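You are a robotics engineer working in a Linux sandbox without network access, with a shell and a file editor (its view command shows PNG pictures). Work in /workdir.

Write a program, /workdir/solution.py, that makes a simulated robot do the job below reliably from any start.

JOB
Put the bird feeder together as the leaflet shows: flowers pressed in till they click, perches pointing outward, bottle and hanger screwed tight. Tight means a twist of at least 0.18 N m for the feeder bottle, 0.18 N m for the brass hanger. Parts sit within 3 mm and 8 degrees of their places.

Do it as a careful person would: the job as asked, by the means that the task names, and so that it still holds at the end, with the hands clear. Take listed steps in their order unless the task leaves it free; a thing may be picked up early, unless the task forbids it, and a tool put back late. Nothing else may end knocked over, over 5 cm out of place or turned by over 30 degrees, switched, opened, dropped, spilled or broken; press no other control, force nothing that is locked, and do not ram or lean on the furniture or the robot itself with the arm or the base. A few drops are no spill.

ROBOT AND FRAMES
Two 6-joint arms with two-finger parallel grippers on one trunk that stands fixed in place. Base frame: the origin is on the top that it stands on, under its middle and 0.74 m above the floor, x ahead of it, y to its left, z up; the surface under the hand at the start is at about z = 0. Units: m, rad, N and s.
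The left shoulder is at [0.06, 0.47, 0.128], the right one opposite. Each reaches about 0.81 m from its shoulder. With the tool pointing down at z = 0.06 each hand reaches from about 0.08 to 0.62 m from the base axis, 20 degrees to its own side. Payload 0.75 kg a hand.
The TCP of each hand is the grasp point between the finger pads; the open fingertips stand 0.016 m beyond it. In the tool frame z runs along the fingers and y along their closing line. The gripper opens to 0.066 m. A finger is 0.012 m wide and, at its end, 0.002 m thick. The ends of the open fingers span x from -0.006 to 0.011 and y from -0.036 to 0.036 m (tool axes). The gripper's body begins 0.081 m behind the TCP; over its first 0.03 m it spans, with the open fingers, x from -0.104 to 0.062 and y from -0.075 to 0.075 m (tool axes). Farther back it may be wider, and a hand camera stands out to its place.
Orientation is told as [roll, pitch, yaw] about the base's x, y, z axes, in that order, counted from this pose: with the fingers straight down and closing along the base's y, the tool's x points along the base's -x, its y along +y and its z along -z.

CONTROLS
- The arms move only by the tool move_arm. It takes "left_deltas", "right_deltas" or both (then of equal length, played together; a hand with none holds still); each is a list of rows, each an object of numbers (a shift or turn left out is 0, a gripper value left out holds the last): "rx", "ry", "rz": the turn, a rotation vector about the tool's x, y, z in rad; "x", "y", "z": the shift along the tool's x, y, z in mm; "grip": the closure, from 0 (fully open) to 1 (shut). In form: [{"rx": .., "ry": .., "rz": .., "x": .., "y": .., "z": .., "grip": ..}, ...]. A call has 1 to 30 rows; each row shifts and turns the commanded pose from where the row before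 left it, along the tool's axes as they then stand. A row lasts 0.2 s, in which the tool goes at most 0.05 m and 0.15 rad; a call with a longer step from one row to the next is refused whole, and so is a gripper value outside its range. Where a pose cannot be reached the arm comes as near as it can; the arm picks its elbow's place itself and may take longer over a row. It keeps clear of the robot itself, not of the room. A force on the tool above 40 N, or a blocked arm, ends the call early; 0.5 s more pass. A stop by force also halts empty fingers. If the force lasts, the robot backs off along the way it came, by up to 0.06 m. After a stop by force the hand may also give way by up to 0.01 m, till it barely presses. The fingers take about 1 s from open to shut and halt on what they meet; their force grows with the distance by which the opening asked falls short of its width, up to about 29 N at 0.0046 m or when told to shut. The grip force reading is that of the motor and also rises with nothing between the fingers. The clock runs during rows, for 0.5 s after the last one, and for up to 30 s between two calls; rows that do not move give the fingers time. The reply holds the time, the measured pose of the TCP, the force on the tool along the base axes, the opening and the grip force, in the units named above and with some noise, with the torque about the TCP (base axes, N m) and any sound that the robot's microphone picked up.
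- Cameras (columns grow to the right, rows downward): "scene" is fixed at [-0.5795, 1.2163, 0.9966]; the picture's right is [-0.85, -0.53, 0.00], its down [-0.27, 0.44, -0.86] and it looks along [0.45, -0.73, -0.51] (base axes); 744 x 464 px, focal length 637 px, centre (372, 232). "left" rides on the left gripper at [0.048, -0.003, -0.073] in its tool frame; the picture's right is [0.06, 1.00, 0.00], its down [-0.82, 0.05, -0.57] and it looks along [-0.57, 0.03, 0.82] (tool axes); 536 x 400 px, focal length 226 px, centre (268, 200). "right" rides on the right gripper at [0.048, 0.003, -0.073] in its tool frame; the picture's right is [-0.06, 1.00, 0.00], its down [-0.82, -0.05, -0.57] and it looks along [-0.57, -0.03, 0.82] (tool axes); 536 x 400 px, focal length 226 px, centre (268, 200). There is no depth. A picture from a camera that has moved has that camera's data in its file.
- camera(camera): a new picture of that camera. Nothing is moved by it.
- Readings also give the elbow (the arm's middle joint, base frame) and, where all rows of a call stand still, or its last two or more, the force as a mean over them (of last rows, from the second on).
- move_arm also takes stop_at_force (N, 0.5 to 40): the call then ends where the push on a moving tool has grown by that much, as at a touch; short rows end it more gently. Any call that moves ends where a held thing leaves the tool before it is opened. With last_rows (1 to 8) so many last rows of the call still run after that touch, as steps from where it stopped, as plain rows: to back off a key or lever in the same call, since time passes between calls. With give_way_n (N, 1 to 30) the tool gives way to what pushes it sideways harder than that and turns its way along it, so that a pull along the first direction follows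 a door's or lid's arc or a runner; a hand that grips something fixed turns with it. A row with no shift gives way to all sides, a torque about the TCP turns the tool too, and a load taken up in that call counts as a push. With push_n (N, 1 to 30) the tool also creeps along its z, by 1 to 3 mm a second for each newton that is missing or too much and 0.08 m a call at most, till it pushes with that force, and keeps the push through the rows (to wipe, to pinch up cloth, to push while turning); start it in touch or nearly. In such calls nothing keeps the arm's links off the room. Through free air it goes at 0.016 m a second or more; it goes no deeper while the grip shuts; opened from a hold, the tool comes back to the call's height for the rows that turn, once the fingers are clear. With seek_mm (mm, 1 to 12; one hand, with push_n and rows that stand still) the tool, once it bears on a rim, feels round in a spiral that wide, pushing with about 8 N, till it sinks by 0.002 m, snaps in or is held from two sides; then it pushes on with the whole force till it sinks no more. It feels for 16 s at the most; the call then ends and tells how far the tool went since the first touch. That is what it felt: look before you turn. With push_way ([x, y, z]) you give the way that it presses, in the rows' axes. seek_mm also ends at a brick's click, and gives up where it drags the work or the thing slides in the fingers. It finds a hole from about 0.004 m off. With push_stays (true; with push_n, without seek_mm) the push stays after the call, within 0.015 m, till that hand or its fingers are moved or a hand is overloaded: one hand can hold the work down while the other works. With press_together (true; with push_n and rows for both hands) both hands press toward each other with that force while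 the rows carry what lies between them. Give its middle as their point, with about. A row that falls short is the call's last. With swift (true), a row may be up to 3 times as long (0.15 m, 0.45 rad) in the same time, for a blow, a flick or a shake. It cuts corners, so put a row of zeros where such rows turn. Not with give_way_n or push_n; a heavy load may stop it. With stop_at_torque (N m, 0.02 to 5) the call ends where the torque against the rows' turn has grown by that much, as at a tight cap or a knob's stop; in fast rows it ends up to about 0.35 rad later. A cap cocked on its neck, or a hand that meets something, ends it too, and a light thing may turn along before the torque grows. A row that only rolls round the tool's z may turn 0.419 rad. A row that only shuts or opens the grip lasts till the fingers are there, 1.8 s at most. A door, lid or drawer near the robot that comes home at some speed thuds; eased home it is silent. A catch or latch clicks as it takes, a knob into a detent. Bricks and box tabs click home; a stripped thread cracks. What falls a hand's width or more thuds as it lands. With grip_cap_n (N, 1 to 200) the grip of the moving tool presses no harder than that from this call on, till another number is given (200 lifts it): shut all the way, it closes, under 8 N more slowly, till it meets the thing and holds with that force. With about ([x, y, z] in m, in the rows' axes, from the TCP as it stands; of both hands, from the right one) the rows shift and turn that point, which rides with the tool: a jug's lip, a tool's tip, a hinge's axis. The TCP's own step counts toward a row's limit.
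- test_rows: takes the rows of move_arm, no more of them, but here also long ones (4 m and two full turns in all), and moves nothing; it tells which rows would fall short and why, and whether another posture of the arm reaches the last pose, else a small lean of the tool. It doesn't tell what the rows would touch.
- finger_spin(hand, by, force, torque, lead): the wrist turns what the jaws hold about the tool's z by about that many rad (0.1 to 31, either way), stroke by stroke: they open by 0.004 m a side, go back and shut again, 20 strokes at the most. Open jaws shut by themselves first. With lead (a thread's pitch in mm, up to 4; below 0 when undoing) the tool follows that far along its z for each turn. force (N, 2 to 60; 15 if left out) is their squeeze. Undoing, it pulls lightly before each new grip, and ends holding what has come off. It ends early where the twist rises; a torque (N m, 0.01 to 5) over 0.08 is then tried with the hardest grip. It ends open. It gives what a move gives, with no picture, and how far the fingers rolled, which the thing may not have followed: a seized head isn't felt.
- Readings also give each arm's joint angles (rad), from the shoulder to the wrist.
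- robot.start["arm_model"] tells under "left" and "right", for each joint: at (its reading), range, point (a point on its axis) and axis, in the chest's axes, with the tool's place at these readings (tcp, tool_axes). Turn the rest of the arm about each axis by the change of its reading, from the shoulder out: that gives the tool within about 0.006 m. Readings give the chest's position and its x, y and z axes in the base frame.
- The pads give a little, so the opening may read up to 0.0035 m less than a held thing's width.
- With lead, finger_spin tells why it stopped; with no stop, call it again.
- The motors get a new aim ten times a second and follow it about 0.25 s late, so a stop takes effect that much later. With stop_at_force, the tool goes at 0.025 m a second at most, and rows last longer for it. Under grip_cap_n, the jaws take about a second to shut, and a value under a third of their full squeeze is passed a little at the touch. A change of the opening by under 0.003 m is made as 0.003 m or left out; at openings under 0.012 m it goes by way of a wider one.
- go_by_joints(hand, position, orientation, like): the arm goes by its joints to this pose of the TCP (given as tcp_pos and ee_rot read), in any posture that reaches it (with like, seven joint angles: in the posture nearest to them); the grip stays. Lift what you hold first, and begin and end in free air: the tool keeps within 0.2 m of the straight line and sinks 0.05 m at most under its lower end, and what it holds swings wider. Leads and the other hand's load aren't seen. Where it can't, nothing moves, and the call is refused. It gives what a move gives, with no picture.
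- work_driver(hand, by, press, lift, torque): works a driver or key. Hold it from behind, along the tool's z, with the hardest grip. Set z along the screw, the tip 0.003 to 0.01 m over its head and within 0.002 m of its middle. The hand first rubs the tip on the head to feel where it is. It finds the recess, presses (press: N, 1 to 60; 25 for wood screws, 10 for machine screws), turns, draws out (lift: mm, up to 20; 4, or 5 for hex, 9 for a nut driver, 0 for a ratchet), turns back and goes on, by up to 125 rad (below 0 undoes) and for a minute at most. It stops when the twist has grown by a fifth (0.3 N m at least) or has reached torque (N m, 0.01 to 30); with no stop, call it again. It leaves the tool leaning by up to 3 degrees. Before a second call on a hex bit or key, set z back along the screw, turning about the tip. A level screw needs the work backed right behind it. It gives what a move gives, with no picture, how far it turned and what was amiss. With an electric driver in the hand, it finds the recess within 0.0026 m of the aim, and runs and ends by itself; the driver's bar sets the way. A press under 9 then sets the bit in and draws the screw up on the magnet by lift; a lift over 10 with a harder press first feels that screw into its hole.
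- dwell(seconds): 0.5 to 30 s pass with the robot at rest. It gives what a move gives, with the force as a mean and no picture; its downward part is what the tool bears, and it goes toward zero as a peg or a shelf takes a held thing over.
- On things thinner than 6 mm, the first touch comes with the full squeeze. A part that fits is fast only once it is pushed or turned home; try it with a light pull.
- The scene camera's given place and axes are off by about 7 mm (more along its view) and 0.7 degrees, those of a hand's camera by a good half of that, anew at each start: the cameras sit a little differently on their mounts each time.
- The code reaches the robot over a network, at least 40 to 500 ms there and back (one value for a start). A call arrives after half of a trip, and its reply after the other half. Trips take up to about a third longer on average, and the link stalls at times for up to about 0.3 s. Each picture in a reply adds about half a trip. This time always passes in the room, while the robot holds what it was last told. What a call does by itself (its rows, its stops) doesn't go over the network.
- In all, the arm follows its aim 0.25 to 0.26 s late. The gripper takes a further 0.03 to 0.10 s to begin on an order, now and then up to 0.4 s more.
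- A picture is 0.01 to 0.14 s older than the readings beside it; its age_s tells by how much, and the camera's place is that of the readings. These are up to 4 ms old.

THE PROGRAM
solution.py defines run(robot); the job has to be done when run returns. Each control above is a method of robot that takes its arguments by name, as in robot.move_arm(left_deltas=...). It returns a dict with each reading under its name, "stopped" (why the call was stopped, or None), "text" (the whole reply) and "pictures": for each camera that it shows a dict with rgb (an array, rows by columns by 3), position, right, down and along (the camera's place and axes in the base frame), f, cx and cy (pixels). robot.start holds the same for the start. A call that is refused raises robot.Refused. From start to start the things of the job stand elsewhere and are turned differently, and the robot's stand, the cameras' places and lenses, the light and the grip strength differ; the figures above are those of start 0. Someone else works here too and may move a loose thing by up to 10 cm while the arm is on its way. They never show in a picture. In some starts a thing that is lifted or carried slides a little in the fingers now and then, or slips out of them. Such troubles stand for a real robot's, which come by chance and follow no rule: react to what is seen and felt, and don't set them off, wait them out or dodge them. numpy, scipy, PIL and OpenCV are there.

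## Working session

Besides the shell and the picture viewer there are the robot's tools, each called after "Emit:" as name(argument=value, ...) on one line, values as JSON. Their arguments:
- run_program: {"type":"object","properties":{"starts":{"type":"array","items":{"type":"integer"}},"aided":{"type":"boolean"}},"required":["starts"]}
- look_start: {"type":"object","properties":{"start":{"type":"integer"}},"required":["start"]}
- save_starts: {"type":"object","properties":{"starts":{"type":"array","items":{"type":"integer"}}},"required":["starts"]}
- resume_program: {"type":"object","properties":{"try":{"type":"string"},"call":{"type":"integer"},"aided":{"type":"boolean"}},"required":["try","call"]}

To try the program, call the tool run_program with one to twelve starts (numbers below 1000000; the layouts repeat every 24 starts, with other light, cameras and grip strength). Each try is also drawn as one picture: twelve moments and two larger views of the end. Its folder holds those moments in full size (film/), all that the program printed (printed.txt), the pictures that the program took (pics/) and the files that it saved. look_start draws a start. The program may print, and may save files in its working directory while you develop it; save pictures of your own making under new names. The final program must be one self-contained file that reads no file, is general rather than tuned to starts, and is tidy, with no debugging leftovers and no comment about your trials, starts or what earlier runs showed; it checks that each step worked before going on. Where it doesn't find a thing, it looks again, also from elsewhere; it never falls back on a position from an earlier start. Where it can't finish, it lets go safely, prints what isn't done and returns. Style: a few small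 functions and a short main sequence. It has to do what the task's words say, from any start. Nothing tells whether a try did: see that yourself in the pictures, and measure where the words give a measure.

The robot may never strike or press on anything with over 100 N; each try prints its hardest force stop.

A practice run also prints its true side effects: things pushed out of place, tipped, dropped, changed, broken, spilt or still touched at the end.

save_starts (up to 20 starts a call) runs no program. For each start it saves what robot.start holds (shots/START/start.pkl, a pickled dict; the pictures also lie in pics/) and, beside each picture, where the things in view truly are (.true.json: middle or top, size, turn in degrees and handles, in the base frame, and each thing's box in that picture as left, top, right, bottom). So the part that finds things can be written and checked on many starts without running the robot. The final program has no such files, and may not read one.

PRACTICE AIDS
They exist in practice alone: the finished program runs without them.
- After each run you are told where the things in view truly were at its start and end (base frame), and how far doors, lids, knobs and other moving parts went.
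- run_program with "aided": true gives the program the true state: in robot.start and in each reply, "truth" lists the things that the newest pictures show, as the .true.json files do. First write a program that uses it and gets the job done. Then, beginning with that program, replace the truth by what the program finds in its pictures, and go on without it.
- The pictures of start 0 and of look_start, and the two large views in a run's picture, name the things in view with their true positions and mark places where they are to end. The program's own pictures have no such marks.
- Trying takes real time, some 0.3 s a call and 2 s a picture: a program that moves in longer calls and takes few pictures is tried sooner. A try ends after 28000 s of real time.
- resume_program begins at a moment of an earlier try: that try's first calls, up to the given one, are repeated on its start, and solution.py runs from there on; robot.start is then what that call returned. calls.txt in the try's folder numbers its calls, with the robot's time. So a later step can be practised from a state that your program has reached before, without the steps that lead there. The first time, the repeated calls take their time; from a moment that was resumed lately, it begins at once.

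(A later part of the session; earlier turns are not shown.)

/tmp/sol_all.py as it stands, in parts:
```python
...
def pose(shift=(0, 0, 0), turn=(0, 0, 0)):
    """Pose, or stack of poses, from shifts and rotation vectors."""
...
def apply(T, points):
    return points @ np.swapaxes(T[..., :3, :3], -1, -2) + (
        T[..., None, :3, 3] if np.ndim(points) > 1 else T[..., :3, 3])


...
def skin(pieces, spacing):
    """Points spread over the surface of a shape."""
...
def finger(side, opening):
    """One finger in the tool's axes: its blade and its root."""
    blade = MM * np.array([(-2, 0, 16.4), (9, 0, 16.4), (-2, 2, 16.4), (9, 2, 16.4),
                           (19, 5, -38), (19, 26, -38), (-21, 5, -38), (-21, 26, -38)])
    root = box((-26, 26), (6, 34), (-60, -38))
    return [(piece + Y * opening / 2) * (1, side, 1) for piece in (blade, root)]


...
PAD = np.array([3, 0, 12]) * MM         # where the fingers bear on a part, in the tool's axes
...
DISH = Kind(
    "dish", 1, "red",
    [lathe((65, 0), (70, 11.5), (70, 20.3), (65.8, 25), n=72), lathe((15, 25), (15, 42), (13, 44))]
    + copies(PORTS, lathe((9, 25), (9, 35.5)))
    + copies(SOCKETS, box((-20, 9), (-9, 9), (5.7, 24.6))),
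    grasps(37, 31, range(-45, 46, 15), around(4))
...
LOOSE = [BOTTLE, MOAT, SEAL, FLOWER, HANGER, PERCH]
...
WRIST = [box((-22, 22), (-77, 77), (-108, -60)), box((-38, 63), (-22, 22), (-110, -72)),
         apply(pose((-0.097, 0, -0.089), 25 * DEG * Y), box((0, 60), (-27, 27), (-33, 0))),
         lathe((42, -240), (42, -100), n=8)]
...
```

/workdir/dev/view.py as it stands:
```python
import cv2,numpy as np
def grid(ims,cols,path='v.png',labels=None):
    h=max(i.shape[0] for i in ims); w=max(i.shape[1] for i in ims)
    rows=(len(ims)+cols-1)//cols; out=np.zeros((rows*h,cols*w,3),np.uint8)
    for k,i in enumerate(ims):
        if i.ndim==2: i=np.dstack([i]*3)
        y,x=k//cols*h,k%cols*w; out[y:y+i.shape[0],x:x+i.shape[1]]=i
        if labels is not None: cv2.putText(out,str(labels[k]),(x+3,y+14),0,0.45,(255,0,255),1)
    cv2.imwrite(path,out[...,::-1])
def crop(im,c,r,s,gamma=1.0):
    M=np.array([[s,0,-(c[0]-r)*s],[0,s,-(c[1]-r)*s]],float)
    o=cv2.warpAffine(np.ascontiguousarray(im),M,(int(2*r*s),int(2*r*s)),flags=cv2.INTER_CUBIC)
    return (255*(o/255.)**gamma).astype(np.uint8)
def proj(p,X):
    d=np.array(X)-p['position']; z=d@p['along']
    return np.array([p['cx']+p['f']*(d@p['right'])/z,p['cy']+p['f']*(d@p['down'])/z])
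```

```bash
cd /workdir && for r in runs/01[5-9]* runs/020*; do echo $r; grep -B1 -A3 "lower" $r/out.txt | grep -E "lined|lower|went|over" | sed -e 's/   TEXT move_arm the//' -e 's/tool went since the first touch//' | cut -c1-90 | tr '\n' ' ' | sed 's/#[0-9]* lined/\n lined/g' | cut -c1-230; echo; done
```

```text
runs/015_start0

 lined [-0.06 -0.34  0.49] #339 lower 0.006 [ 1.42 -0.83  4.87] [8.6, 19.7, 1.6] #340  right : [0.0041, 0.0028, -0.0045] #341 over [ 5.35  1.22 -7.4 ] [2.03 7.41 0.62] 
 lined [-0.15  1.08 -1.19] #370 lower -0.001 [-0.89 -0.22  0.25] [-4.1, 11.6, -2.1] #371 over [ 0.23 -0.86 -1.02] [-0.06 -6.68  1.69] #423 CHECKPOINT lined 423 #424 lower 0.006 [-0.07  1.42 10.62] [2.0, -6.3, 6.9] #426  left : [0.

runs/016_start2

 lined [ 0.47 -0.48 -0.67] #73 lower -0.001 [0.4  0.01 1.13] [-1.1, 3.2, 0.5] #74 over [ 0.07 -0.07  1.71] [0.22 1.74 1.02] #121 CHECKPOINT lined_bottle_4 121 #122 lower 0.004 [-1.32  3.1  18.45] [-4.2, 6.4, 8.6] #122 lowered [223

runs/016_start6

 lined [-0.15  0.03 -0.69] #73 lower -0.001 [0.   0.51 0.11] [-3.6, 7.4, -1.5] #74 over [-0.01  0.7   0.28] [0.04 0.03 0.81] #110 CHECKPOINT lined_bottle_4 110 #111 lower 0.004 [ 1.32 -0.48  9.12] [0.0, -4.4, 2.3] #111 lowered [21

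runs/017_start6
#176 lower 0.022 [-0.28 -0.88 22.64] [1.9, -3.4, 0.5] #176 lowered [217.61   8.81 204.52] q5 -2.456 F [1.9, -3.4, 0.5] M [0.11, -0.05, -0.01] op #178 lower -0.001 [-0.39 -0.38  0.73] [-3.4, 7.9, -4.9] #234 lower 0.004 [0.9  0.32 9

runs/018_start1
#55 site [250. -20.   0.] ['flower', 'flower'] #57 move flower [195.43  45.9   12.68] left -> [115.  85.   0.] #64 pick flower left miss [-0.99  0.09  0.31] q 0.61 open 0.0264 32.6 #67 held flower [0.02 0.37 0.4 ] [-0.01  0.03 -0.
 lined [ 0.94  0.76 -0.81] #135 lower 0.004 [0.26 0.13 5.76] [-6.0, 17.9, -2.7] #136  left : [0.0007, -0.0014, -0.0066] #139 in place flower [ 0.36 -0.1   0.76] [ 0.08  0.29 -0.09] 0.61 52 colour 0.93 dish 0.75 #139 CHECKPOINT flo
 lined [-0.36 -0.24  1.43] #159 lower 0.004 [0.84 0.16 7.25] [1.8, 8.1, 5.1] #160  right : [0.0, 0.0004, -0.0045] #163 in place flower [0.97 0.07 0.78] [-0.13  1.13 -0.09] 0.65 53 colour 0.88 dish 0.71 #163 CHECKPOINT flower2 163 
 lined [0.39 0.08 0.77] #183 lower 0.004 [-0.09 -0.29  7.59] [-1.1, 6.4, -1.4] #184  left : [0.0017, -0.0019, -0.0069] #187 in place flower [-0.59  0.05  1.18] [-0.06 -0.47 -0.17] 0.62 53 colour 0.92 dish 0.75 #187 CHECKPOINT flow

runs/018_start2
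#77 CHECKPOINT flower0 77 #80 plan flower [428.77 231.83  12.87] 0 left tilts 15 15 3 [255.66  32.92  25.51] #87 pick flower left miss [-0.88 -0.97 -0.88] q 0.61 open 0.0263 33.0 #90 held flower [ 0.27 -0.33 -0.78] [-0.01 -0.02 -0
 lined [-0.49 -0.39  0.95] #93 lower 0.004 [-0.1  -0.03  5.93] [2.4, -3.6, 1.2] #94  left : [0.0006, -0.0002, -0.005] #97 in place flower [-0.02  0.05  0.9 ] [-0.05  0.02 -0.07] 0.62 52 colour 0.9 dish 0.81 #97 CHECKPOINT flower1 
 lined [-0.34  0.01  0.34] #120 lower 0.004 [-0.6  -0.18  4.9 ] [4.6, 10.7, 3.8] #121  right : [0.0008, 0.0029, -0.0048] #124 in place flower [0.13 0.14 0.29] [0.02 0.51 0.03] 0.62 52 colour 0.85 dish 0.75 #124 CHECKPOINT flower2 
 lined [-0.09  0.24 -0.79] #143 lower 0.004 [ 0.34 -0.19  6.4 ] [-1.1, 0.8, 0.0] #144  left : [0.0001, -0.0005, -0.0043] #147 in place flower [-0.   -0.05  0.54] [0.03 0.05 0.55] 0.63 54 colour 0.88 dish 0.8 #147 CHECKPOINT flower
 lined [0.07 0.22 0.12] #199 lower 0.004 [-0.3   0.    7.57] [-2.4, 6.8, 0.3] #200  left : [0.0004, 0.0002, -0.0099] #203 in place flower [-0.13  0.08  0.74] [-0.05 -0.12 -0.15] 0.63 52 colour 0.9 dish 0.78 
 lined [-0.09 -0.33 -1.45] #221 lower 0.006999999999999999 [0.57 0.56 6.29] [-2.0, -9.6, -4.2] #223 over [ 2.6  -3.76 -1.86] [-1.41 -0.45 -0.32] None 
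 lined [ 0.01  0.2  -1.33] #242 lower 0.006999999999999999 [0.58 0.36 8.59] [3.3, 6.3, 3.0] #244 over [ 0.5   0.35 -1.16] [ 1.28 -1.14 -4.31] 0.52 
 lined [-0.58  0.15  0.56] #268 lower 0.006999999999999999 [-1.28 -1.27 11.08] [2.0, -4.2, 5.4] #270 over [-1.34 -1.49 10.81] [-0.55 -0.08  1.05] 0.65 #271  left : [-0.003, 0.0006, -0.0111] 
 lined [-0.73 -0.03 -0.17] #294 lower 0.006999999999999999 [-0.46 -0.14  7.14] [2.2, 7.3, 2.8] #296 over [-2.46 -0.67 -1.8 ] [-0.17  0.94 -0.14] None 
 lined [ 0.04 -0.24 -0.75] #316 lower 0.013 [-0.28 -0.38 12.68] [-3.8, 9.7, -3.3] #318 over [ 0.15 -0.88  6.13] [-1.16 -0.45 -3.79] 0.55 #319  left : [-0.0001, -0.0004, -0.0038] 

runs/018_start4
#78 CHECKPOINT flower0 78 #81 plan flower [471.6  237.44  12.84] 0 left tilts 15 15 2 [256.03  32.45  25.95] #87 pick flower left miss [0.84 0.11 1.37] q 0.61 open 0.0262 32.8 #90 held flower [ 0.37 -0.54 -0.04] [0.02 0.07 0.33] q
 lined [ 0.86 -0.84  1.19] #100 lower 0.004 [ 1.44 -0.96  7.5 ] [-0.4, 2.5, 1.0] #101  left : [-0.0001, 0.0008, -0.0083] #104 in place flower [0.02 0.02 0.63] [-0.01  0.03  0.07] 0.61 54 colour 0.93 dish 0.83 #104 CHECKPOINT flowe
 lined [-0.27 -0.47  0.87] #124 lower 0.004 [-1.09 -0.5   6.69] [-2.3, 3.5, 1.8] #125  left : [0.0013, 0.0017, -0.0085] #128 in place flower [-0.16 -0.07  0.94] [ 0.05 -0.14  0.15] 0.61 53 colour 0.94 dish 0.81 #128 CHECKPOINT flo

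runs/019_start2

 lined [-0.7  -0.68 -0.57] #368 lower 0.005 [0.37 0.09 9.84] [-0.1, 0.9, 2.7] #370 over [-0.68  2.29  9.82] [   1.4     0.58 -105.71] 0.61 
 lined [0.1  0.55 0.16] #430 lower 0.025 [ 0.29 -0.37 26.26] [4.8, -9.9, 5.6] #432 over [-0.93 -1.42  0.64] [-0.3   0.19  0.37] 0.71 
 lined [ 0.12  0.02 -0.99] #496 lower 0.005 [0.52 0.48 4.29] [7.5, 18.8, 11.6] #498 over [2.61 2.79 8.42] [ -1.22  -1.29 -76.06] 0.4 

runs/020_start28
#79 CHECKPOINT flower0 79 #82 plan flower [471.72 238.32  12.86] 0 left tilts 15 15 2 [255.8   35.25  25.59] #91 pick flower left miss [-0.87 -0.64 -0.56] q 0.64 open 0.0263 33.1 #94 held flower [ 0.25  0.1  -0.17] [ 0.02  0.05 -0
 lined [-0.05 -0.08  0.76] #99 lower 0.004 [ 0.25 -0.15  4.92] [7.2, -19.7, 6.2] #100  left : [0.0009, -0.0019, -0.0048] #103 in place flower [ 0.11 -0.08  1.07] [0.04 0.11 0.07] 0.65 51 colour 0.93 dish 0.83 #103 CHECKPOINT flowe
 lined [ 0.43  0.01 -0.83] #122 lower 0.004 [-0.33  0.15  5.58] [6.2, -10.7, 5.9] #123  left : [0.0005, -0.0019, -0.0055] #126 in place flower [-0.12  0.1   1.1 ] [-0.07 -0.13 -0.08] 0.64 50 colour 0.93 dish 0.81 #126 CHECKPOINT f
 lined [ 0.06  0.03 -0.53] #158 lower 0.004 [ 0.03 -0.24  7.28] [-1.6, 2.9, 3.1] #159  left : [0.0001, 0.0, -0.0059] #162 in place flower [-0.12 -0.05 -0.43] [-0.18 -0.16  0.15] 0.7 55 colour 0.9 dish 0.79 #162 CHECKPOINT flower3 
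 lined [ 0.62  0.22 -0.94] #182 lower 0.004 [ 0.25 -0.    6.73] [3.6, -7.1, 4.2] #183  left : [-0.0015, -0.0063, -0.0067] #186 in place flower [-0.22  0.04  0.87] [-0.05 -0.18 -0.07] 0.64 50 colour 0.93 dish 0.79 
 lined [0.42 0.3  0.09] #222 lower 0.006999999999999999 [-0.07  0.48  9.6 ] [-1.2, -0.8, -0.4] #224 over [-0.76  0.4   0.33] [ 1.44 -1.07 -5.15] 0.5 
 lined [-0.03 -0.58 -0.22] #244 lower 0.006999999999999999 [ 0.11 -0.29  9.76] [-1.9, -9.4, -1.7] #246 over [-0.45  0.36  5.59] [-2.07 -0.96  6.74] 0.39 #247  right : [-0.0001, -0.0042, -0.0063] 

runs/020_start31
#114 CHECKPOINT flower0 114 #117 plan flower [163.72 150.62  12.58] 0 left tilts 15 15 3 [206.95  25.24  25.92] #124 pick flower left miss [-1.6   0.69  0.32] q 0.62 open 0.0265 32.5 #127 held flower [ 0.22 -0.47  0.44] [-0.    0.
 lined [-0.07  0.5  -0.84] #130 lower 0.004 [0.3  0.17 5.41] [-4.7, 11.9, -4.7] #131  left : [0.0003, -0.0018, -0.0058] #134 in place flower [0.17 0.03 0.69] [-0.01  0.17 -0.03] 0.63 53 colour 0.93 dish 0.83 #134 CHECKPOINT flower
 lined [ 0.8  -0.11  0.41] #151 lower 0.004 [-0.94  0.66  7.23] [1.3, -3.9, 4.5] #152  left : [0.0012, -0.0002, -0.0082] #155 in place flower [-0.68 -0.18  1.1 ] [ 0.13 -0.55 -0.24] 0.64 52 colour 0.91 dish 0.73 #155 CHECKPOINT fl
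 lined [ 0.16  0.36 -0.58] #172 lower 0.004 [ 0.05 -0.17  7.33] [-3.3, 11.0, -2.3] #173  left : [0.0029, -0.0032, -0.0057] #176 in place flower [-0.44 -0.13  1.37] [-0.11 -0.56 -0.04] 0.64 50 colour 0.93 dish 0.74 #176 CHECKPOINT 
 lined [ 0.15 -0.27 -1.31] #195 lower 0.004 [-0.98 -0.07  5.42] [-0.2, 1.5, -0.2] #196  left : [0.0076, -0.0067, -0.0193] #197 held flower [-0.25  0.05 -3.73] [ 0.   -0.01 -0.01] q 0.14 11 10 open 0.0261 #197 over [-20.26  -2.11 -
 lined [ 0.61  0.02 -0.26] #249 lower 0.004 [-0.14  0.53  6.15] [0.5, -0.5, 1.0] #250  right : [0.0001, 0.0018, -0.0068] #253 in place flower [-0.21 -0.07 -0.44] [-0.09 -0.1   0.08] 0.64 55 colour 0.88 dish 0.7 
 lined [-0.36  0.38 -0.56] #272 lower 0.006999999999999999 [0.85 0.71 9.72] [0.9, -6.2, 7.1] #274 over [-0.12 -0.72 -0.35] [ 0.77 -1.77 -6.37] 0.58 
 lined [ 0.63 -0.28  0.11] #297 lower 0.006999999999999999 [-0.7   1.01  8.79] [5.3, 10.7, 3.1] #299 over [-2.59  1.4  -1.36] [ 1.06  0.94 -0.73] 0.5 
 lined [0.31 0.65 0.06] #323 lower 0.006999999999999999 [-0.28 -0.68  8.29] [2.1, 7.5, -0.3] #325 over [ 1.21 -0.32 -3.07] [-1.14 -0.98  3.9 ] 0.57 
 lined [ 0.05 -0.3  -0.86] #347 lower 0.006999999999999999 [0.5  0.17 7.88] [5.2, 10.1, 0.7] #349 over [-0.95  2.01 -3.97] [ 1.46 -0.41  0.7 ] 0.43 
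 lined [0.31 0.01 0.03] #368 lower 0.013 [-0.36  0.4  13.73] [-3.0, 11.3, -3.6] #370 over [-0.09 -0.69  7.72] [-0.8  -0.82 -0.92] 0.56 #371  left : [0.0001, 0.0009, -0.0015] 
 lined [ 0.43  0.7  -0.67] #429 lower 0.005 [ 0.61 -0.33  9.14] [-1.6, 9.2, -4.6] #431 over [ 7.09 -0.73  9.35] [   2.92   -1.01 -159.37] None 
 lined [-0.38  0.52  0.81] #517 lower 0.025 [-1.5   0.53 30.06] [0.3, -5.5, 5.4] #519 over [-1.34  0.75 29.58] [ 0.56  0.83 -0.71] 0.66 #520  left : [-0.0023, 0.0006, -0.004] 
 lined [-0.61  0.05 -0.87] #771 lower 0.005 [-1.29 -0.13  6.61] [3.4, 5.9, 2.2] #773 over [ 5.83 -0.47  5.23] [  2.82 -11.15  11.69] 0.61 

runs/020_start34
#75 CHECKPOINT flower0 75 #78 plan flower [387.82 274.1   12.87] 0 left tilts 15 15 0 [261.42  13.36  26.57] #86 pick flower left miss [-1.23 -0.16  0.86] q 0.61 open 0.0263 32.8 #90 held flower [-0.36 -0.71 -0.93] [-0.    0.05 -0
 lined [ 0.17  0.44 -0.46] #92 lower 0.004 [-0.74  0.31  6.85] [-0.5, 5.0, 1.7] #93  left : [0.0013, -0.0013, -0.0074] #96 in place flower [-0.35  0.01  0.95] [-0.04 -0.3  -0.02] 0.64 52 colour 0.92 dish 0.82 #96 CHECKPOINT flower
 lined [-0.12  0.14  0.94] #113 lower 0.004 [ 0.95 -0.22  5.52] [2.8, -10.2, 3.3] #114  left : [0.0003, -0.001, -0.0047] #117 in place flower [ 0.19 -0.18  0.28] [-0.22  0.18 -0.17] 0.65 54 colour 0.92 dish 0.81 #117 CHECKPOINT fl
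 lined [ 0.8   0.28 -0.3 ] #135 lower 0.004 [-0.62 -1.03  6.26] [3.1, -10.8, 7.6] #136  left : [0.0001, -0.0083, -0.0219] #137 held flower [-0.18  0.66 -2.95] [ 0.   -0.01 -0.14] q 0.1 8 8 open 0.0263 #137 over [-24.13  -4.35 -16.
 lined [ 0.63 -0.24  0.94] #190 lower 0.004 [ 1.45 -0.25  6.1 ] [0.1, 4.4, 3.2] #191  right : [0.0014, 0.0018, -0.0054] #194 in place flower [ 0.16 -0.01  0.44] [-0.05 -0.27 -0.14] 0.65 54 colour 0.9 dish 0.75 #194 CHECKPOINT flow
 lined [-0.37  0.07  0.43] #213 lower 0.004 [-1.61 -0.58  7.16] [2.2, -5.0, 4.6] #214  left : [-0.0031, 0.0024, -0.0042] #215 held flower [-0.57  0.3  -0.35] [ 0.16 -1.27  0.27] q 0.38 25 30 open 0.0263 #215 over [-11.74  -1.61   
```

```bash
cd /workdir && grep -nE "dish|held|SETBACK|lined|plan|pick" runs/019_start2/out.txt | sed -n '/plan hanger/,$p' | cut -c1-150 | head -30; grep -nE "dish|held|SETBACK|lined|plan|pick" runs/020_start31/out.txt | sed -n '/plan hanger/,$p' | cut -c1-150 | head -50
```

```text
55:#441 plan hanger [ 204.33 -334.94    8.47] 109 right tilts 1 0 None [ 302.87 -365.     16.98]
56:#449 pick hanger right miss [ 1.08  0.96 -0.41] q 0.79 open 0.025 32.9
57:#452 held hanger [ 0.43 -0.06  0.43] [ 0.08 -0.22  0.46] q 0.76 94 96 open 0.025
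59:#459 plan hanger [ 325.48 -362.68    8.49] 108 right tilts 43 50 None [ 325.   -371.02    3.38]
60:#465 pick hanger right miss [-1.06  0.19 -0.54] q 0.69 open 0.0244 32.7
61:#469 held hanger [ 0.43 -0.38  0.44] [ 0.07 -0.16  1.01] q 0.51 79 84 open 0.0242
63:#476 plan hanger [ 326.16 -372.57   22.36] 0 right tilts 0 0 11 [233.72 -16.64 179.66]
64:#483 pick hanger right miss [-0.8   0.18 -0.38] q 0.63 open 0.0247 33.2
65:#485 held hanger [ 0.36  0.09 -0.43] [-0.   -0.11 -2.02] q 0.67 77 79 open 0.0247
66:#488 dish [-0.99 -0.04  0.27] [ 0.13  0.02 -0.32] 0.54 239
68:#492 held hanger [ 0.11 -0.02 -0.47] [ 0.02 -0.03  0.03] q 0.58 66 62 open 0.0247
69:#492 dish [ 0.67  0.09 -0.3 ] [-0.06 -0.    0.14] 0.65 71
70:#494 lined [ 0.12  0.02 -0.99]
72:#498 held hanger [3.4  1.29 3.71] [  1.18 -11.18  -0.42] q 0.23 21 25 open 0.0247
75:#501 held hanger [ 0.91 -0.32 -0.67] [-0.19  7.25  0.01] q 0.17 17 21 open 0.0234
77:#503 dish [-0.38  0.86 -0.38] [-0.31  0.29  0.28] 0.62 188
81:#512 dish [ 0.14 -0.07 -0.03] [ 0.01  0.04 -0.2 ] 0.56 171
85:#519 dish [-0.07 -0.41 -0.01] [ 0.01  0.02 -0.09] 0.57 173
89:#527 dish [ 0.18 -0.17 -0.02] [-0.02  0.03 -0.13] 0.57 172
93:#536 dish [0.11 0.04 0.01] [-0.17 -0.17 -0.24] 0.54 161
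106:#553 dish [ 6.65 -0.03  0.31] [-0.03 -0.08 -6.53] 0.48 151
118:#569 in place hanger [ 0.86  1.2  -0.16] [-0.16  0.03 -9.58] 0.45 43 colour 0.74 dish 0.6
190:#531 plan hanger [ 506.64 -255.39    8.46] 109 right tilts 19 18 None [ 501.06 -279.16   16.98]
191:#540 pick hanger right miss [-0.76  0.62 -0.41] q 0.67 open 0.025 33.7
192:#543 held hanger [ 1.27 -0.36 -0.34] [0.06 0.16 1.08] q 0.6 97 101 open 0.025
194:#550 plan hanger [ 490.04 -258.06    8.66] 108 right tilts 43 50 None [ 493.01 -265.21    3.38]
195:#556 pick hanger right miss [-0.57 -0.9  -1.02] q 0.73 open 0.025 32.9
196:#559 held hanger [ 0.64 -0.24 -0.32] [ 0.02 -0.09 -0.25] q 0.68 117 117 open 0.025
198:#566 plan hanger [ 494.17 -267.87   21.97] 0 right tilts 0 0 2 [220.93 -24.66 180.19]
199:#572 pick hanger right miss [-0.93  0.31 -0.28] q 0.54 open 0.025 33.0
200:#574 held hanger [ 2.67 -0.13 -3.13] [-0.62  1.22  1.32] q 0.72 61 84 open 0.025
201:#577 dish [0.49 0.24 0.36] [ 0.02 -0.26 -0.26] 0.58 255
203:#582 held hanger [ 0.02  0.07 -0.35] [ 0.06  0.   -0.22] q 0.6 71 73 open 0.025
204:#582 SETBACK the dish is not where it was
205:#587 held hanger [-0.04 -0.08  0.21] [-0.   -0.06  0.78] q 0.74 85 86 open 0.025
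207:#596 plan hanger [ 497.71 -266.9    22.2 ] 1 right tilts 1 0 2 [220.69 -25.18 180.41]
208:#602 pick hanger right miss [ 0.29 -0.06  0.07] q 0.51 open 0.025 32.6
209:#604 held hanger [ 2.24 -0.07 -1.91] [-1.1   1.01  0.04] q 0.7 61 77 open 0.025
210:#606 dish [0.13 0.07 0.03] [-0.03 -0.35 -0.06] 0.57 253
212:#611 held hanger [-0.24 -0.03 -0.08] [ 0.04 -0.02 -0.14] q 0.56 63 66 open 0.025
213:#611 SETBACK the dish is not where it was
214:#616 held hanger [0.15 0.04 0.09] [-0.05 -0.01  0.35] q 0.68 76 79 open 0.025
216:#626 plan hanger [ 498.65 -265.01   22.39] 1 right tilts 1 0 11 [220.39 -25.03 180.04]
217:#632 pick hanger right miss [ 0.99  0.72 -0.44] q 0.54 open 0.025 33.0
218:#634 held hanger [ 1.93 -0.38 -3.13] [-0.65  0.25  1.55] q 0.65 74 83 open 0.025
219:#636 dish [ 0.36 -0.67  0.35] [-0.28 -0.42 -0.19] 0.57 261
221:#641 held hanger [-0.34  0.3  -0.64] [-0.15 -0.11  3.21] q 0.31 36 38 open 0.023
222:#641 SETBACK the dish is not where it was
223:#646 held hanger [-0.84  0.08  1.01] [-0.21 -0.27  2.55] q 0.44 50 54 open 0.023
225:#678 plan hanger [ 501.43 -263.78   22.28] 2 right tilts 2 0 11 [220.47 -24.96 180.38]
226:#684 pick hanger right miss [-0.33  0.39 -0.3 ] q 0.56 open 0.025 33.5
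227:#686 held hanger [ 1.09 -0.13 -2.52] [-0.21  0.18  0.63] q 0.71 81 80 open 0.025
228:#689 dish [ 0.3  -0.3   0.35] [-0.22 -0.39 -0.04] 0.58 258
230:#694 held hanger [-0.17 -0.11  0.25] [ 0.11  0.05 -0.28] q 0.58 65 59 open 0.025
231:#694 SETBACK the dish is not where it was
232:#699 held hanger [ 0.29  0.11 -0.42] [-0.17  0.01  0.55] q 0.73 82 84 open 0.025
234:#712 plan hanger [ 500.79 -262.31   22.53] 2 right tilts 2 0 10 [220.37 -24.55 180.28]
235:#718 pick hanger right miss [1.25 0.06 1.07] q 0.53 open 0.025 32.9
236:#720 held hanger [ 0.13 -0.21 -1.6 ] [-0.12 -0.07 -0.57] q 0.73 81 83 open 0.025
237:#723 dish [ 0.49 -0.17  0.24] [-0.21 -0.33 -0.11] 0.58 256
239:#728 held hanger [-0.33 -0.13  0.52] [-0.01 -0.15 -0.52] q 0.52 59 59 open 0.025
240:#728 SETBACK the dish is not where it was
241:#734 held hanger [-0.69  0.21 -0.82] [-1.69 -5.19  4.33] q 0.45 37 48 open 0.023
243:#743 plan hanger [ 503.03 -261.5    22.44] 1 right tilts 1 0 11 [220.81 -25.44 179.9 ]
244:#751 pick hanger right miss [ 1.58 -0.02  1.1 ] q 0.54 open 0.025 32.9
245:#753 held hanger [-0.21 -0.42 -1.04] [-0.14 -0.04 -1.5 ] q 0.73 81 81 open 0.025
246:#755 dish [-0.24 -0.51  0.51] [-0.06 -0.22 -0.03] 0.58 249
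248:#760 held hanger [-0.34  0.75 -1.72] [ 0.04 -0.05  5.25] q 0.32 37 40 open 0.0234
249:#760 dish [-0.15  0.24 -0.68] [ 0.04  0.18 -0.07] 0.7 65
250:#769 lined [-0.61  0.05 -0.87]
252:#773 held hanger [-3.89 -1.56  1.64] [ -0.48 -11.92   3.91] q 0.37 20 38 open 0.0238
255:#776 held hanger [-0.3   0.42  0.27] [ 0.08 -0.03 -0.1 ] q 0.35 36 37 open 0.0234
```

```bash
cd /workdir && python dev/show.py 019_start2 485 492 498 503 n=4 s=0.7 && cp v.png v1.png && python dev/show.py 020_start31 574 582 641 760 n=4 s=0.7 && python -c "
import cv2,numpy as np
cv2.imwrite('v.png',np.vstack([cv2.imread('v1.png'),cv2.imread('v.png')]))" && cp v.png v2.png && python dev/show.py 020_start31 582 641 760 r=110 n=3 s=2.2
```

```text
(no output)
```

View /workdir/v2.png

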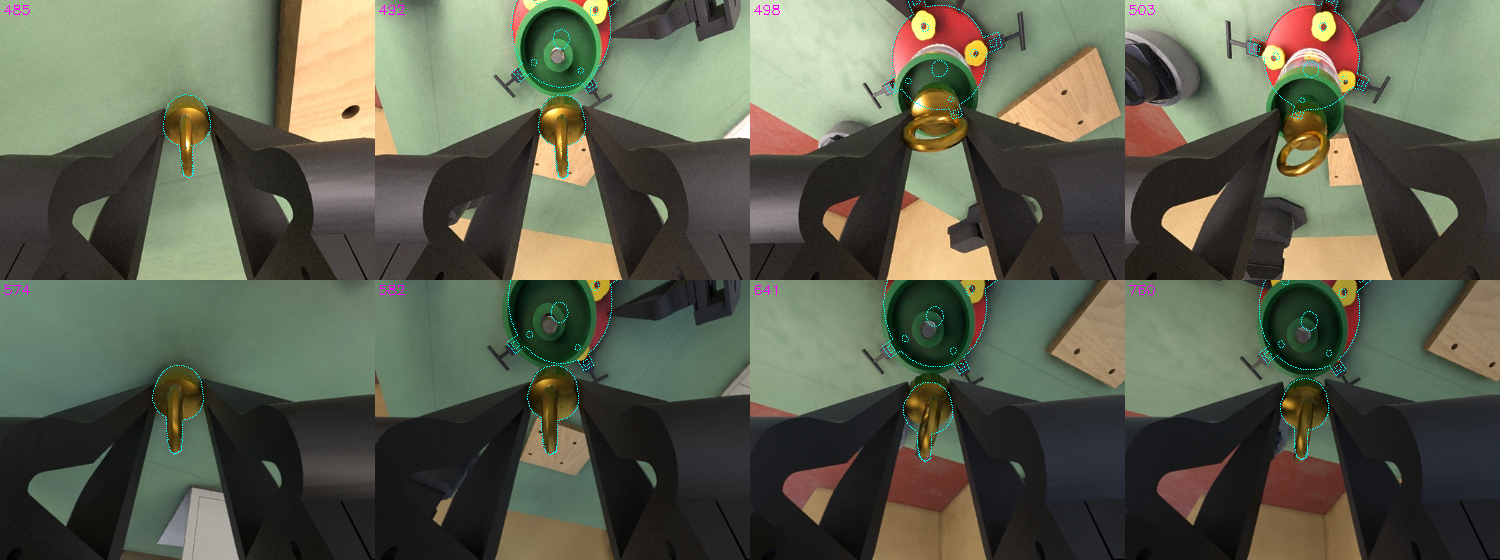

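View /workdir/v.png

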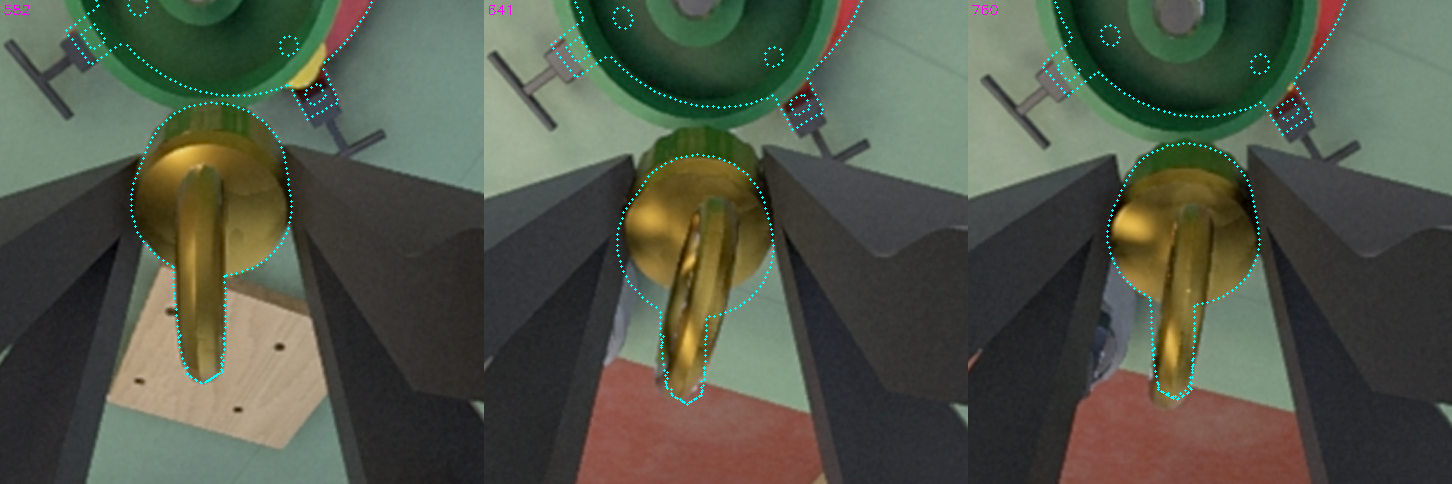

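```bash
cd /workdir && python dev/show.py 019_start2 492 r=25 c=260,80 s=10 f=0 && cp v.png v1.png && python dev/show.py 020_start31 582 641 r=25 c=250,60 s=10 f=0 && python -c "
import cv2,numpy as np
a=np.hstack([cv2.imread('v1.png'),cv2.imread('v.png')]); cv2.imwrite('v.png',a)
for x,y in ((250,250),(250,130),(730,300),(730,180),(640,300),(1260,180),(1260,80)): print(x,y,a[y,x,::-1])"; cat dev/t7.py dev/t11.py dev/lib.py dev/sol.py dev/ed.py
```

```text
250 250 [172 160 158]
250 130 [255 255 254]
730 300 [111 106 101]
730 180 [107 102  88]
640 300 [82 90 75]
1260 180 [ 56 107  71]
1260 80 [41 82 51]
from t1 import *
from scipy.spatial import cKDTree
def state(run,ckn,n):
    _,(w,*_)=ck(f'{run}/ck_{ckn}.pkl'); st,L=load(run); base=pickle.load(open(f'/workdir/runs/{run}/fits.pkl','rb'))[0]
    for i in range(n-base,0,-1):
        if L[i-1][0]!='camera' and not isinstance(L[i-1][2],str):
            for a in w.arms: a.read(L[i-1][2])
            break
    p=None
    if L[n-1-base][0]=='camera': a=w.arms[L[n-1-base][1]['camera']=='right']; p=Picture(a,L[n-1-base][2]['pictures'][a.name])
    return w,p
def wire(im,p,pieces,T,s,col=(0,255,255)):
    for piece in pieces:
        px,d=p.project(piece,T)
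        if d.min()>.01: cv2.polylines(im,[cv2.convexHull(((px+.5)*s).astype(np.int32))],True,col,1)
if __name__=='__main__':
    ims=[]
    for run,c,n in (('016_start2','moat',191),('016_start2','bottle',173),('016_start6','bottle',149),('016_start6','bottle',145)):
        w,p=state(run,c,n); o=p.arm.other; s=1.6
        im=cv2.resize((255*(p.rgb/255.)**.55).astype(np.uint8),None,fx=s,fy=s,interpolation=cv2.INTER_CUBIC)
        wire(im,p,WRIST+finger(1,o.opening)+finger(-1,o.opening),o.tool,s); ims.append(im)
    grid(ims,2,'/workdir/v.png')
    for run,ns in (('016_start2',(106,107,142,149,153)),('016_start6',(105,106,138))):
        for n in ns:
            w,p=state(run,'bottle',n); l,r=w.arms; T=r.tool; c=w.dish.T[:3,3]
            pts=apply(T,np.array([(-.002,0,.0164),(.065,0,-.061),(.078,0,-.08),(.063,0,-.072)]))
            print(run,n,'lean',180-tilt(T)/DEG,'r',norm((pts-c)[:,:2],axis=1)*1000,'z',pts[:,2]*1000,'gap',cKDTree(apply(T,hand_points(66))).query(apply(l.tool,hand_points(round(l.opening*1000))))[0].min()*1000)
from t7 import *
import re,sys
rng=np.random.default_rng(0)
def seg(run):
    txt=open(f'/workdir/runs/{run}/out.txt').read()
    cks=[(m[1],int(m[2])) for m in re.finditer(r'CHECKPOINT (\w+) (\d+)',txt)]
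    ns=sorted({int(m[1]) for m in re.finditer(r'#(\d+) (dish|over|in place|SETBACK the dish)',txt)})
    return cks,ns
for run in sys.argv[1:]:
    cks,ns=seg(run); st,L=load(run); base=pickle.load(open(f'/workdir/runs/{run}/fits.pkl','rb'))[0]
    for n in ns:
        if L[n-1-base][0]!='camera': continue
        c=[c for c,k in cks if k<n][-1]; _,(w,*_)=ck(f'{run}/ck_{c}.pkl')
        for i in range(n-base,0,-1):
            if L[i-1][0]!='camera' and not isinstance(L[i-1][2],str):
                for a in w.arms: a.read(L[i-1][2])
                break
        a=w.arms[L[n-1-base][1]['camera']=='right']; p=Picture(a,L[n-1-base][2]['pictures'][a.name])
        reach = 24 if p.eye[2, 3] < 0.16 else 12
        f=Fit(p,DISH,w.dish.T,STANDING,reach,riders=w.fitted); bad=[]
        for k in range(4):
            an=rng.uniform(0,7); T=pose(rng.uniform(.012,.05)*np.array([np.cos(an),np.sin(an),0]))@w.dish.T@turned(Z,rng.uniform(-.4,.4))
            g=Fit(p,DISH,T,STANDING,reach,riders=w.fitted)
            if norm((g.T-f.T)[:3,3])>.002 or norm(rotvec(inv(g.T)@f.T))>.05: bad.append(g.quality)
        print(run[-6:],c,n,'q %.2f s %d'%(f.quality,f.support),'z %d'%(p.eye[2,3]*1000),np.round((f.T-w.dish.T)[:3,3]*1000,1),'bad',np.round(max(bad,default=0),2))
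import glob,pickle,sys,os,cv2,numpy as np,types
cv2.setNumThreads(1)
np.set_printoptions(precision=3,suppress=True,linewidth=220)
sys.path.insert(0,'/workdir/dev')
from view import grid,crop
def source(): return ''.join(open(f).read() for f in sorted(glob.glob('/workdir/src/*.py')))
S=types.ModuleType('sol'); sys.modules['sol']=S; open('/tmp/sol_all.py','w').write(source()); S.say=print; exec(compile(source(),'/tmp/sol_all.py','exec'),S.__dict__)
def draw(pic,items,s=2,gamma=0.8,hidden=True):
    im=cv2.resize((255*(pic.rgb/255.)**gamma).astype(np.uint8),None,fx=s,fy=s,interpolation=cv2.INTER_CUBIC)
    if hidden:
        cs=cv2.findContours(cv2.resize(pic.hidden,None,fx=s,fy=s,interpolation=cv2.INTER_NEAREST),cv2.RETR_LIST,cv2.CHAIN_APPROX_SIMPLE)[0]; cv2.drawContours(im,cs,-1,(255,0,255),1)
    for kind,T in items:
        for c,P,N in pic.expected_edges(kind,T):
            for u in (pic.project(P,T)[0]+.5)*s-.5:
                if abs(u).max()<1e4: cv2.circle(im,(int(round(u[0])),int(round(u[1]))),1 if s>1 else 0,(0,255,255) if c==kind.colour else (255,255,255),-1)
    return im
def unpack(d):
    if isinstance(d,dict) and d.get('pictures'):
        for p in d['pictures'].values():
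            if p['rgb'].ndim<3: p['rgb']=cv2.imdecode(p['rgb'],1)
    return d
def load(run):
    st,L=pickle.load(open(f'/workdir/runs/{run}/rec.pkl','rb')); return unpack(st),[(n,k,unpack(d)) for n,k,d in L]
class End(BaseException): pass
class Replay:
    class Refused(Exception): pass
    def __init__(s,run): s.start,s.L=load(run); s.i=0
    def __getattr__(s,n):
        def g(**k):
            if s.i>=len(s.L) or s.L[s.i][0]!=n: raise End(s.i)
            d=s.L[s.i][2]; s.i+=1
            if isinstance(d,str): raise s.Refused(d)
            return d
        return g
class Dry:
    """kinematic stand-in that returns the start pictures"""
    class Refused(Exception): pass
    def __init__(s,start):
        s.start=start; s.d=dict(start,stopped=None); s.T={h:S.pose(start[h+'_tcp_pos'],S.Rotation.from_euler('xyz',start[h+'_ee_rot']).as_rotvec())@S.DOWN for h in('left','right')}; s.n=0
    def out(s):
        for h,T in s.T.items(): s.d[h+'_tcp_pos']=T[:3,3].tolist(); s.d[h+'_ee_rot']=S.Rotation.from_matrix((T@S.DOWN)[:3,:3]).as_euler('xyz').tolist()
        return dict(s.d)
    def move_arm(s,**k):
        for h in s.T:
            for r in k.get(h+'_deltas',[]):
                t=np.array([r.get(a,0) for a in 'xyz'])/1000; v=[r.get('r'+a,0) for a in 'xyz']; assert np.linalg.norm(t)<=.05 and np.linalg.norm(v)<=.15,(t,v)
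                s.T[h]=s.T[h]@S.pose(t,v); s.n+=1
        return s.out()
    def go_by_joints(s,hand,position,orientation,like): s.T[hand]=S.pose(position,S.Rotation.from_euler('xyz',orientation).as_rotvec())@S.DOWN; return s.out()
    def camera(s,camera): return s.start
import json
def truth(s):
    th=[]
    for c in ['scene','left','right']:
        for t in json.load(open(f'/workdir/shots/{s%24}/pics/000_{c}.true.json'))['things']:
            if not any(t['name']==u['name'] and t['centre']==u['centre'] for u in th): th.append(t)
    return th
def pictures_of(run,n=None):
    r=Replay(run); w=S.World(r); P=[]
    for name,k,d in r.L:
        if isinstance(d,str): continue
        if name=='camera':
            a=w.arms[k['camera']=='right']; P.append(S.Picture(a,d['pictures'][a.name]))
            if len(P)==n: break
        else:
            for a in w.arms: a.read(d)
    return w,P
def prepared(s):
    w,P=pictures_of(f'008_start{s}',24); c,T,w.leaflet,w.holders=pickle.load(open(f'/tmp/cal{s}.pkl','rb')); w.dish=S.Part(S.DISH,T)
    for a,(o,m) in zip(w.arms,c): a.offset,a.mount=o,m
    for p in P: p.place()
    return w,P
def sub(f,a,b):
    f='/workdir/src/'+f; s=open(f).read(); assert s.count(a)==1,(f,a,s.count(a)); open(f,'w').write(s.replace(a,b))cat: dev/sol.py: No such file or directory
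```

View /workdir/v.png

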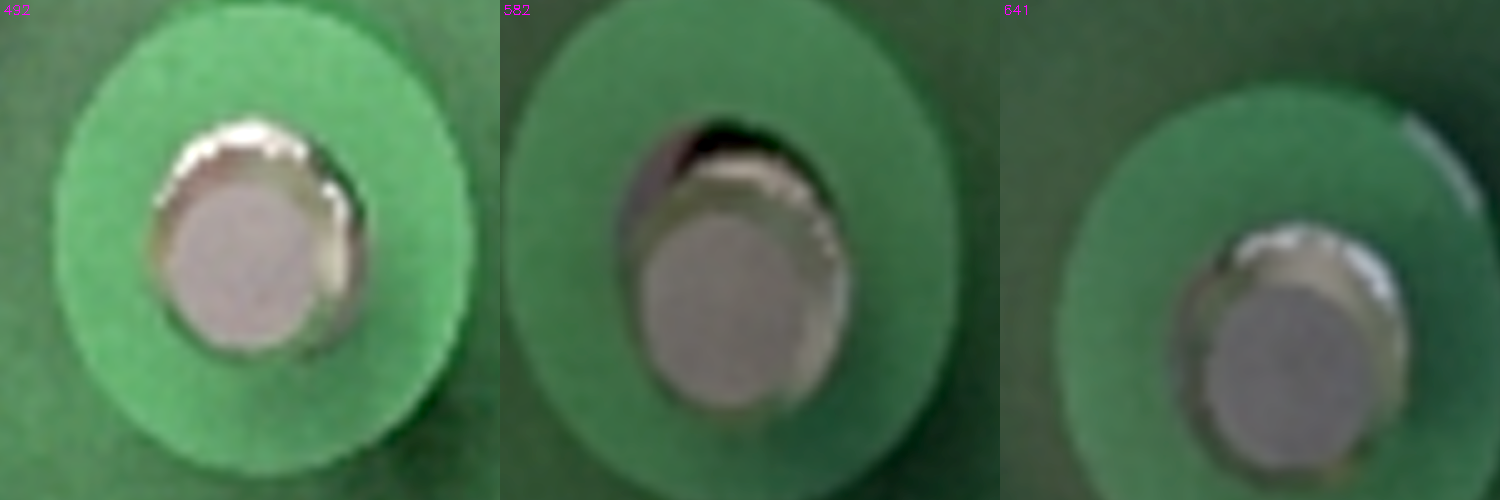

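```bash
cd /workdir && cat > dev/selfcol.py <<'E'
from lib import *; from sol import *
for kind in [DISH]+LOOSE:
    eq=[ConvexHull(p).equations for p in kind.pieces]; print(kind.name)
    for g in kind.grasps:
        pts=np.vstack([skin(finger(1,g.opening)+finger(-1,g.opening),0.002), skin(WRIST,0.008)])
        P=np.vstack([apply(g.T@pose(-d*Z),pts) for d in np.arange(0,.04,.004)])
        d=min((P@e[:,:3].T+e[:,3]).max(1).min() for e in eq)
        z=-g.T[:3,2]
        if d<0.004: print('   from',np.round(z,2),'close',np.round(g.T[:3,1],1),'pad',np.round(apply(g.T,PAD)*1000),'gap %.1f'%(d*1000))
E
cd dev && python selfcol.py; cd ..; for k in flower perch seal bottle moat hanger dish; do echo $k $(cat runs/01[89]*/out.txt runs/020*/out.txt | grep "held $k" | sed 's/.* q //' | cut -d' ' -f1 | sort -n | tr '\n' ' ' | cut -c1-150); echo '   open' $(cat runs/01[89]*/out.txt runs/020*/out.txt | grep "pick $k" | sed 's/.* open //' | cut -d' ' -f1 | sort -n | uniq | tr '\n' ' '); done; cat dev/plantest.py
```

```text
dish
bottle
   from [-0. -0.  1.] close [0. 1. 0.] pad [-3.  0. 99.] gap 3.9
   from [-0.87 -0.    0.5 ] close [0. 1. 0.] pad [ 0.  0. 90.] gap 3.8
   from [-0.77 -0.    0.64] close [0. 1. 0.] pad [ 0.  0. 90.] gap 3.8
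   from [-0.64 -0.    0.77] close [0. 1. 0.] pad [ 0.  0. 90.] gap 3.8
   from [ 0.64 -0.    0.77] close [0. 1. 0.] pad [ 0.  0. 90.] gap 3.8
   from [ 0.77 -0.    0.64] close [0. 1. 0.] pad [ 0.  0. 90.] gap 3.8
   from [ 0.87 -0.    0.5 ] close [0. 1. 0.] pad [ 0.  0. 90.] gap 3.8
   from [-0.91 -0.   -0.42] close [0. 1. 0.] pad [ 0.  0. 72.] gap 3.9
   from [-1. -0.  0.] close [0. 1. 0.] pad [ 0.  0. 72.] gap 3.9
   from [ 1. -0.  0.] close [0. 1. 0.] pad [ 0.  0. 72.] gap 3.9
   from [ 0.91 -0.   -0.42] close [0. 1. 0.] pad [ 0.  0. 72.] gap 3.8
moat
seal
flower
hanger
perch
   from [ 0.87 -0.    0.5 ] close [0. 1. 0.] pad [ 0.  0. 21.] gap 0.2
   from [ 0.97 -0.    0.26] close [0. 1. 0.] pad [ 0.  0. 21.] gap -2.6
   from [ 1. -0.  0.] close [0. 1. 0.] pad [ 0.  0. 21.] gap -2.1
   from [ 0.97 -0.   -0.26] close [0. 1. 0.] pad [ 0.  0. 21.] gap -2.4
   from [ 0.87 -0.   -0.5 ] close [0. 1. 0.] pad [ 0.  0. 21.] gap -0.6
   from [ 0.71 -0.   -0.71] close [-0. -1.  0.] pad [ 0.  0. 21.] gap 3.3
   from [ 0.87 -0.   -0.5 ] close [-0. -1.  0.] pad [ 0.  0. 21.] gap -2.1
   from [ 0.97 -0.   -0.26] close [-0. -1.  0.] pad [ 0.  0. 21.] gap -2.5
   from [ 1. -0.  0.] close [-0. -1.  0.] pad [ 0.  0. 21.] gap -2.3
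   from [ 0.97 -0.    0.26] close [-0. -1.  0.] pad [ 0.  0. 21.] gap -2.4
   from [-0.   -0.82  0.57] close [-1.  0.  0.] pad [ 0.  0. 27.] gap -0.9
   from [-0.   -0.71  0.71] close [-1.  0.  0.] pad [ 0.  0. 27.] gap -0.9
   from [0.   0.71 0.71] close [-1.  0.  0.] pad [ 0.  0. 27.] gap -0.1
   from [0.   0.82 0.57] close [-1.  0.  0.] pad [ 0.  0. 27.] gap -0.1
   from [0.   0.82 0.57] close [ 1. -0.  0.] pad [ 0.  0. 27.] gap -0.9
   from [0.   0.71 0.71] close [ 1. -0.  0.] pad [ 0.  0. 27.] gap -0.9
   from [-0.   -0.71  0.71] close [ 1. -0.  0.] pad [ 0.  0. 27.] gap -0.1
   from [-0.   -0.82  0.57] close [ 1. -0.  0.] pad [ 0.  0. 27.] gap -0.1
flower 0.08 0.09 0.1 0.14 0.17 0.38 0.51 0.52 0.53 0.54 0.54 0.56 0.57 0.57 0.58 0.59 0.59 0.59 0.59 0.59 0.6 0.6 0.61 0.62 0.62 0.62 0.62 0.63 0.63 0.63 0.6
   open 0.0 0.0261 0.0262 0.0263 0.0264 0.0265 0.0266
perch 0.1 0.46 0.58 0.58 0.59 0.63 0.64 0.64 0.65 0.65 0.66 0.67 0.68 0.68 0.68 0.68 0.68 0.69 0.7 0.7 0.72 0.79 0.8 0.81 0.82 0.84
   open 0.0148
seal 0.4 0.49 0.5 0.53 0.79 0.81
   open 0.0476
bottle 0.39 0.49 0.5 0.51 0.52 0.56 0.57 0.57 0.58 0.61 0.61 0.61 0.62 0.63 0.63 0.63 0.65 0.66 0.67 0.67 0.68 0.68 0.68 0.68 0.68 0.7
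   open 0.0559 0.0564 0.0566 0.0567 0.0569
moat 0.69 0.76 0.77 0.77 0.78 0.91 0.91
   open 0.0526 0.0528
hanger 0.17 0.23 0.31 0.32 0.35 0.37 0.44 0.45 0.51 0.52 0.56 0.58 0.58 0.6 0.6 0.65 0.67 0.68 0.68 0.7 0.71 0.72 0.73 0.73 0.73 0.74 0.76
   open 0.0244 0.0247 0.025
dish 0.7 0.75 0.75 0.76 0.79 0.79
   open 0.0 0.0312 0.0313 0.0314
import sys; sys.path.insert(0,'/workdir/dev')
from lib import *; from sol import *
import time
def show(w,p,goals,fit):
    t=time.process_time()
    try:
        a,g,T,i=plan(w,p,goals,fit); tool=p.T@g.T
        print(' ',p.kind.name,(p.place*1000).round()[:2],'t%.0f'%(tilt(p.T)/DEG),a.name,'tilt %.0f -> %.0f'%(180-tilt(tool)/DEG,180-tilt(T@g.T)/DEG),i,(T[:3,3]*1000).round(),'t%.0f'%(tilt(T)/DEG),'cpu %.1f'%(time.process_time()-t)); return T
    except Blocked as e: print(' ',e,(p.place*1000).round(),'t%.0f'%(tilt(p.T)/DEG),effort(w,p,p.T[None]).min(),effort(w,p,goals).min())
for s in map(int,sys.argv[1:]):
    if not os.path.exists(f'/tmp/loose{s}.pkl'):
        w,P=prepared(s); w.update(P); pickle.dump([(p.kind.name,p.T,p.support) for p in w.loose],open(f'/tmp/loose{s}.pkl','wb'))
    w,P=prepared(s); w.loose=[Part(getattr(S,n.upper()),T,su) for n,T,su in pickle.load(open(f'/tmp/loose{s}.pkl','rb'))]
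    w.site,way=choose_site(w); print('==',s,w.dish.place,w.site,[p.kind.name for p in way])
    for p in way: 
        T=show(w,p,put_downs(w,p,[p.T]),False)
        if T is not None: p.T=T
    T=show(w,w.dish,pose(w.site)@turned(Z,around(12)),True); w.dish.T=T
    for k in (FLOWER,PERCH,SEAL,BOTTLE,MOAT,HANGER):
        for p in [p for p in w.loose if p.kind is k]:
            for _ in range(4):
                T=show(w,p,w.dish.T@SEATS[k],True)
                if T is None or norm((T-w.dish.T)[:2,3])<.09: break
                p.T=T if k not in (HANGER,FLOWER) else k.grounded(UPRIGHT,apply(T,k.centre)) if k is FLOWER or tilt(T)<1 else T
            w.loose.remove(p)
        for T in SEATS[k][:k.count]: w.fitted.append((k,T))
```

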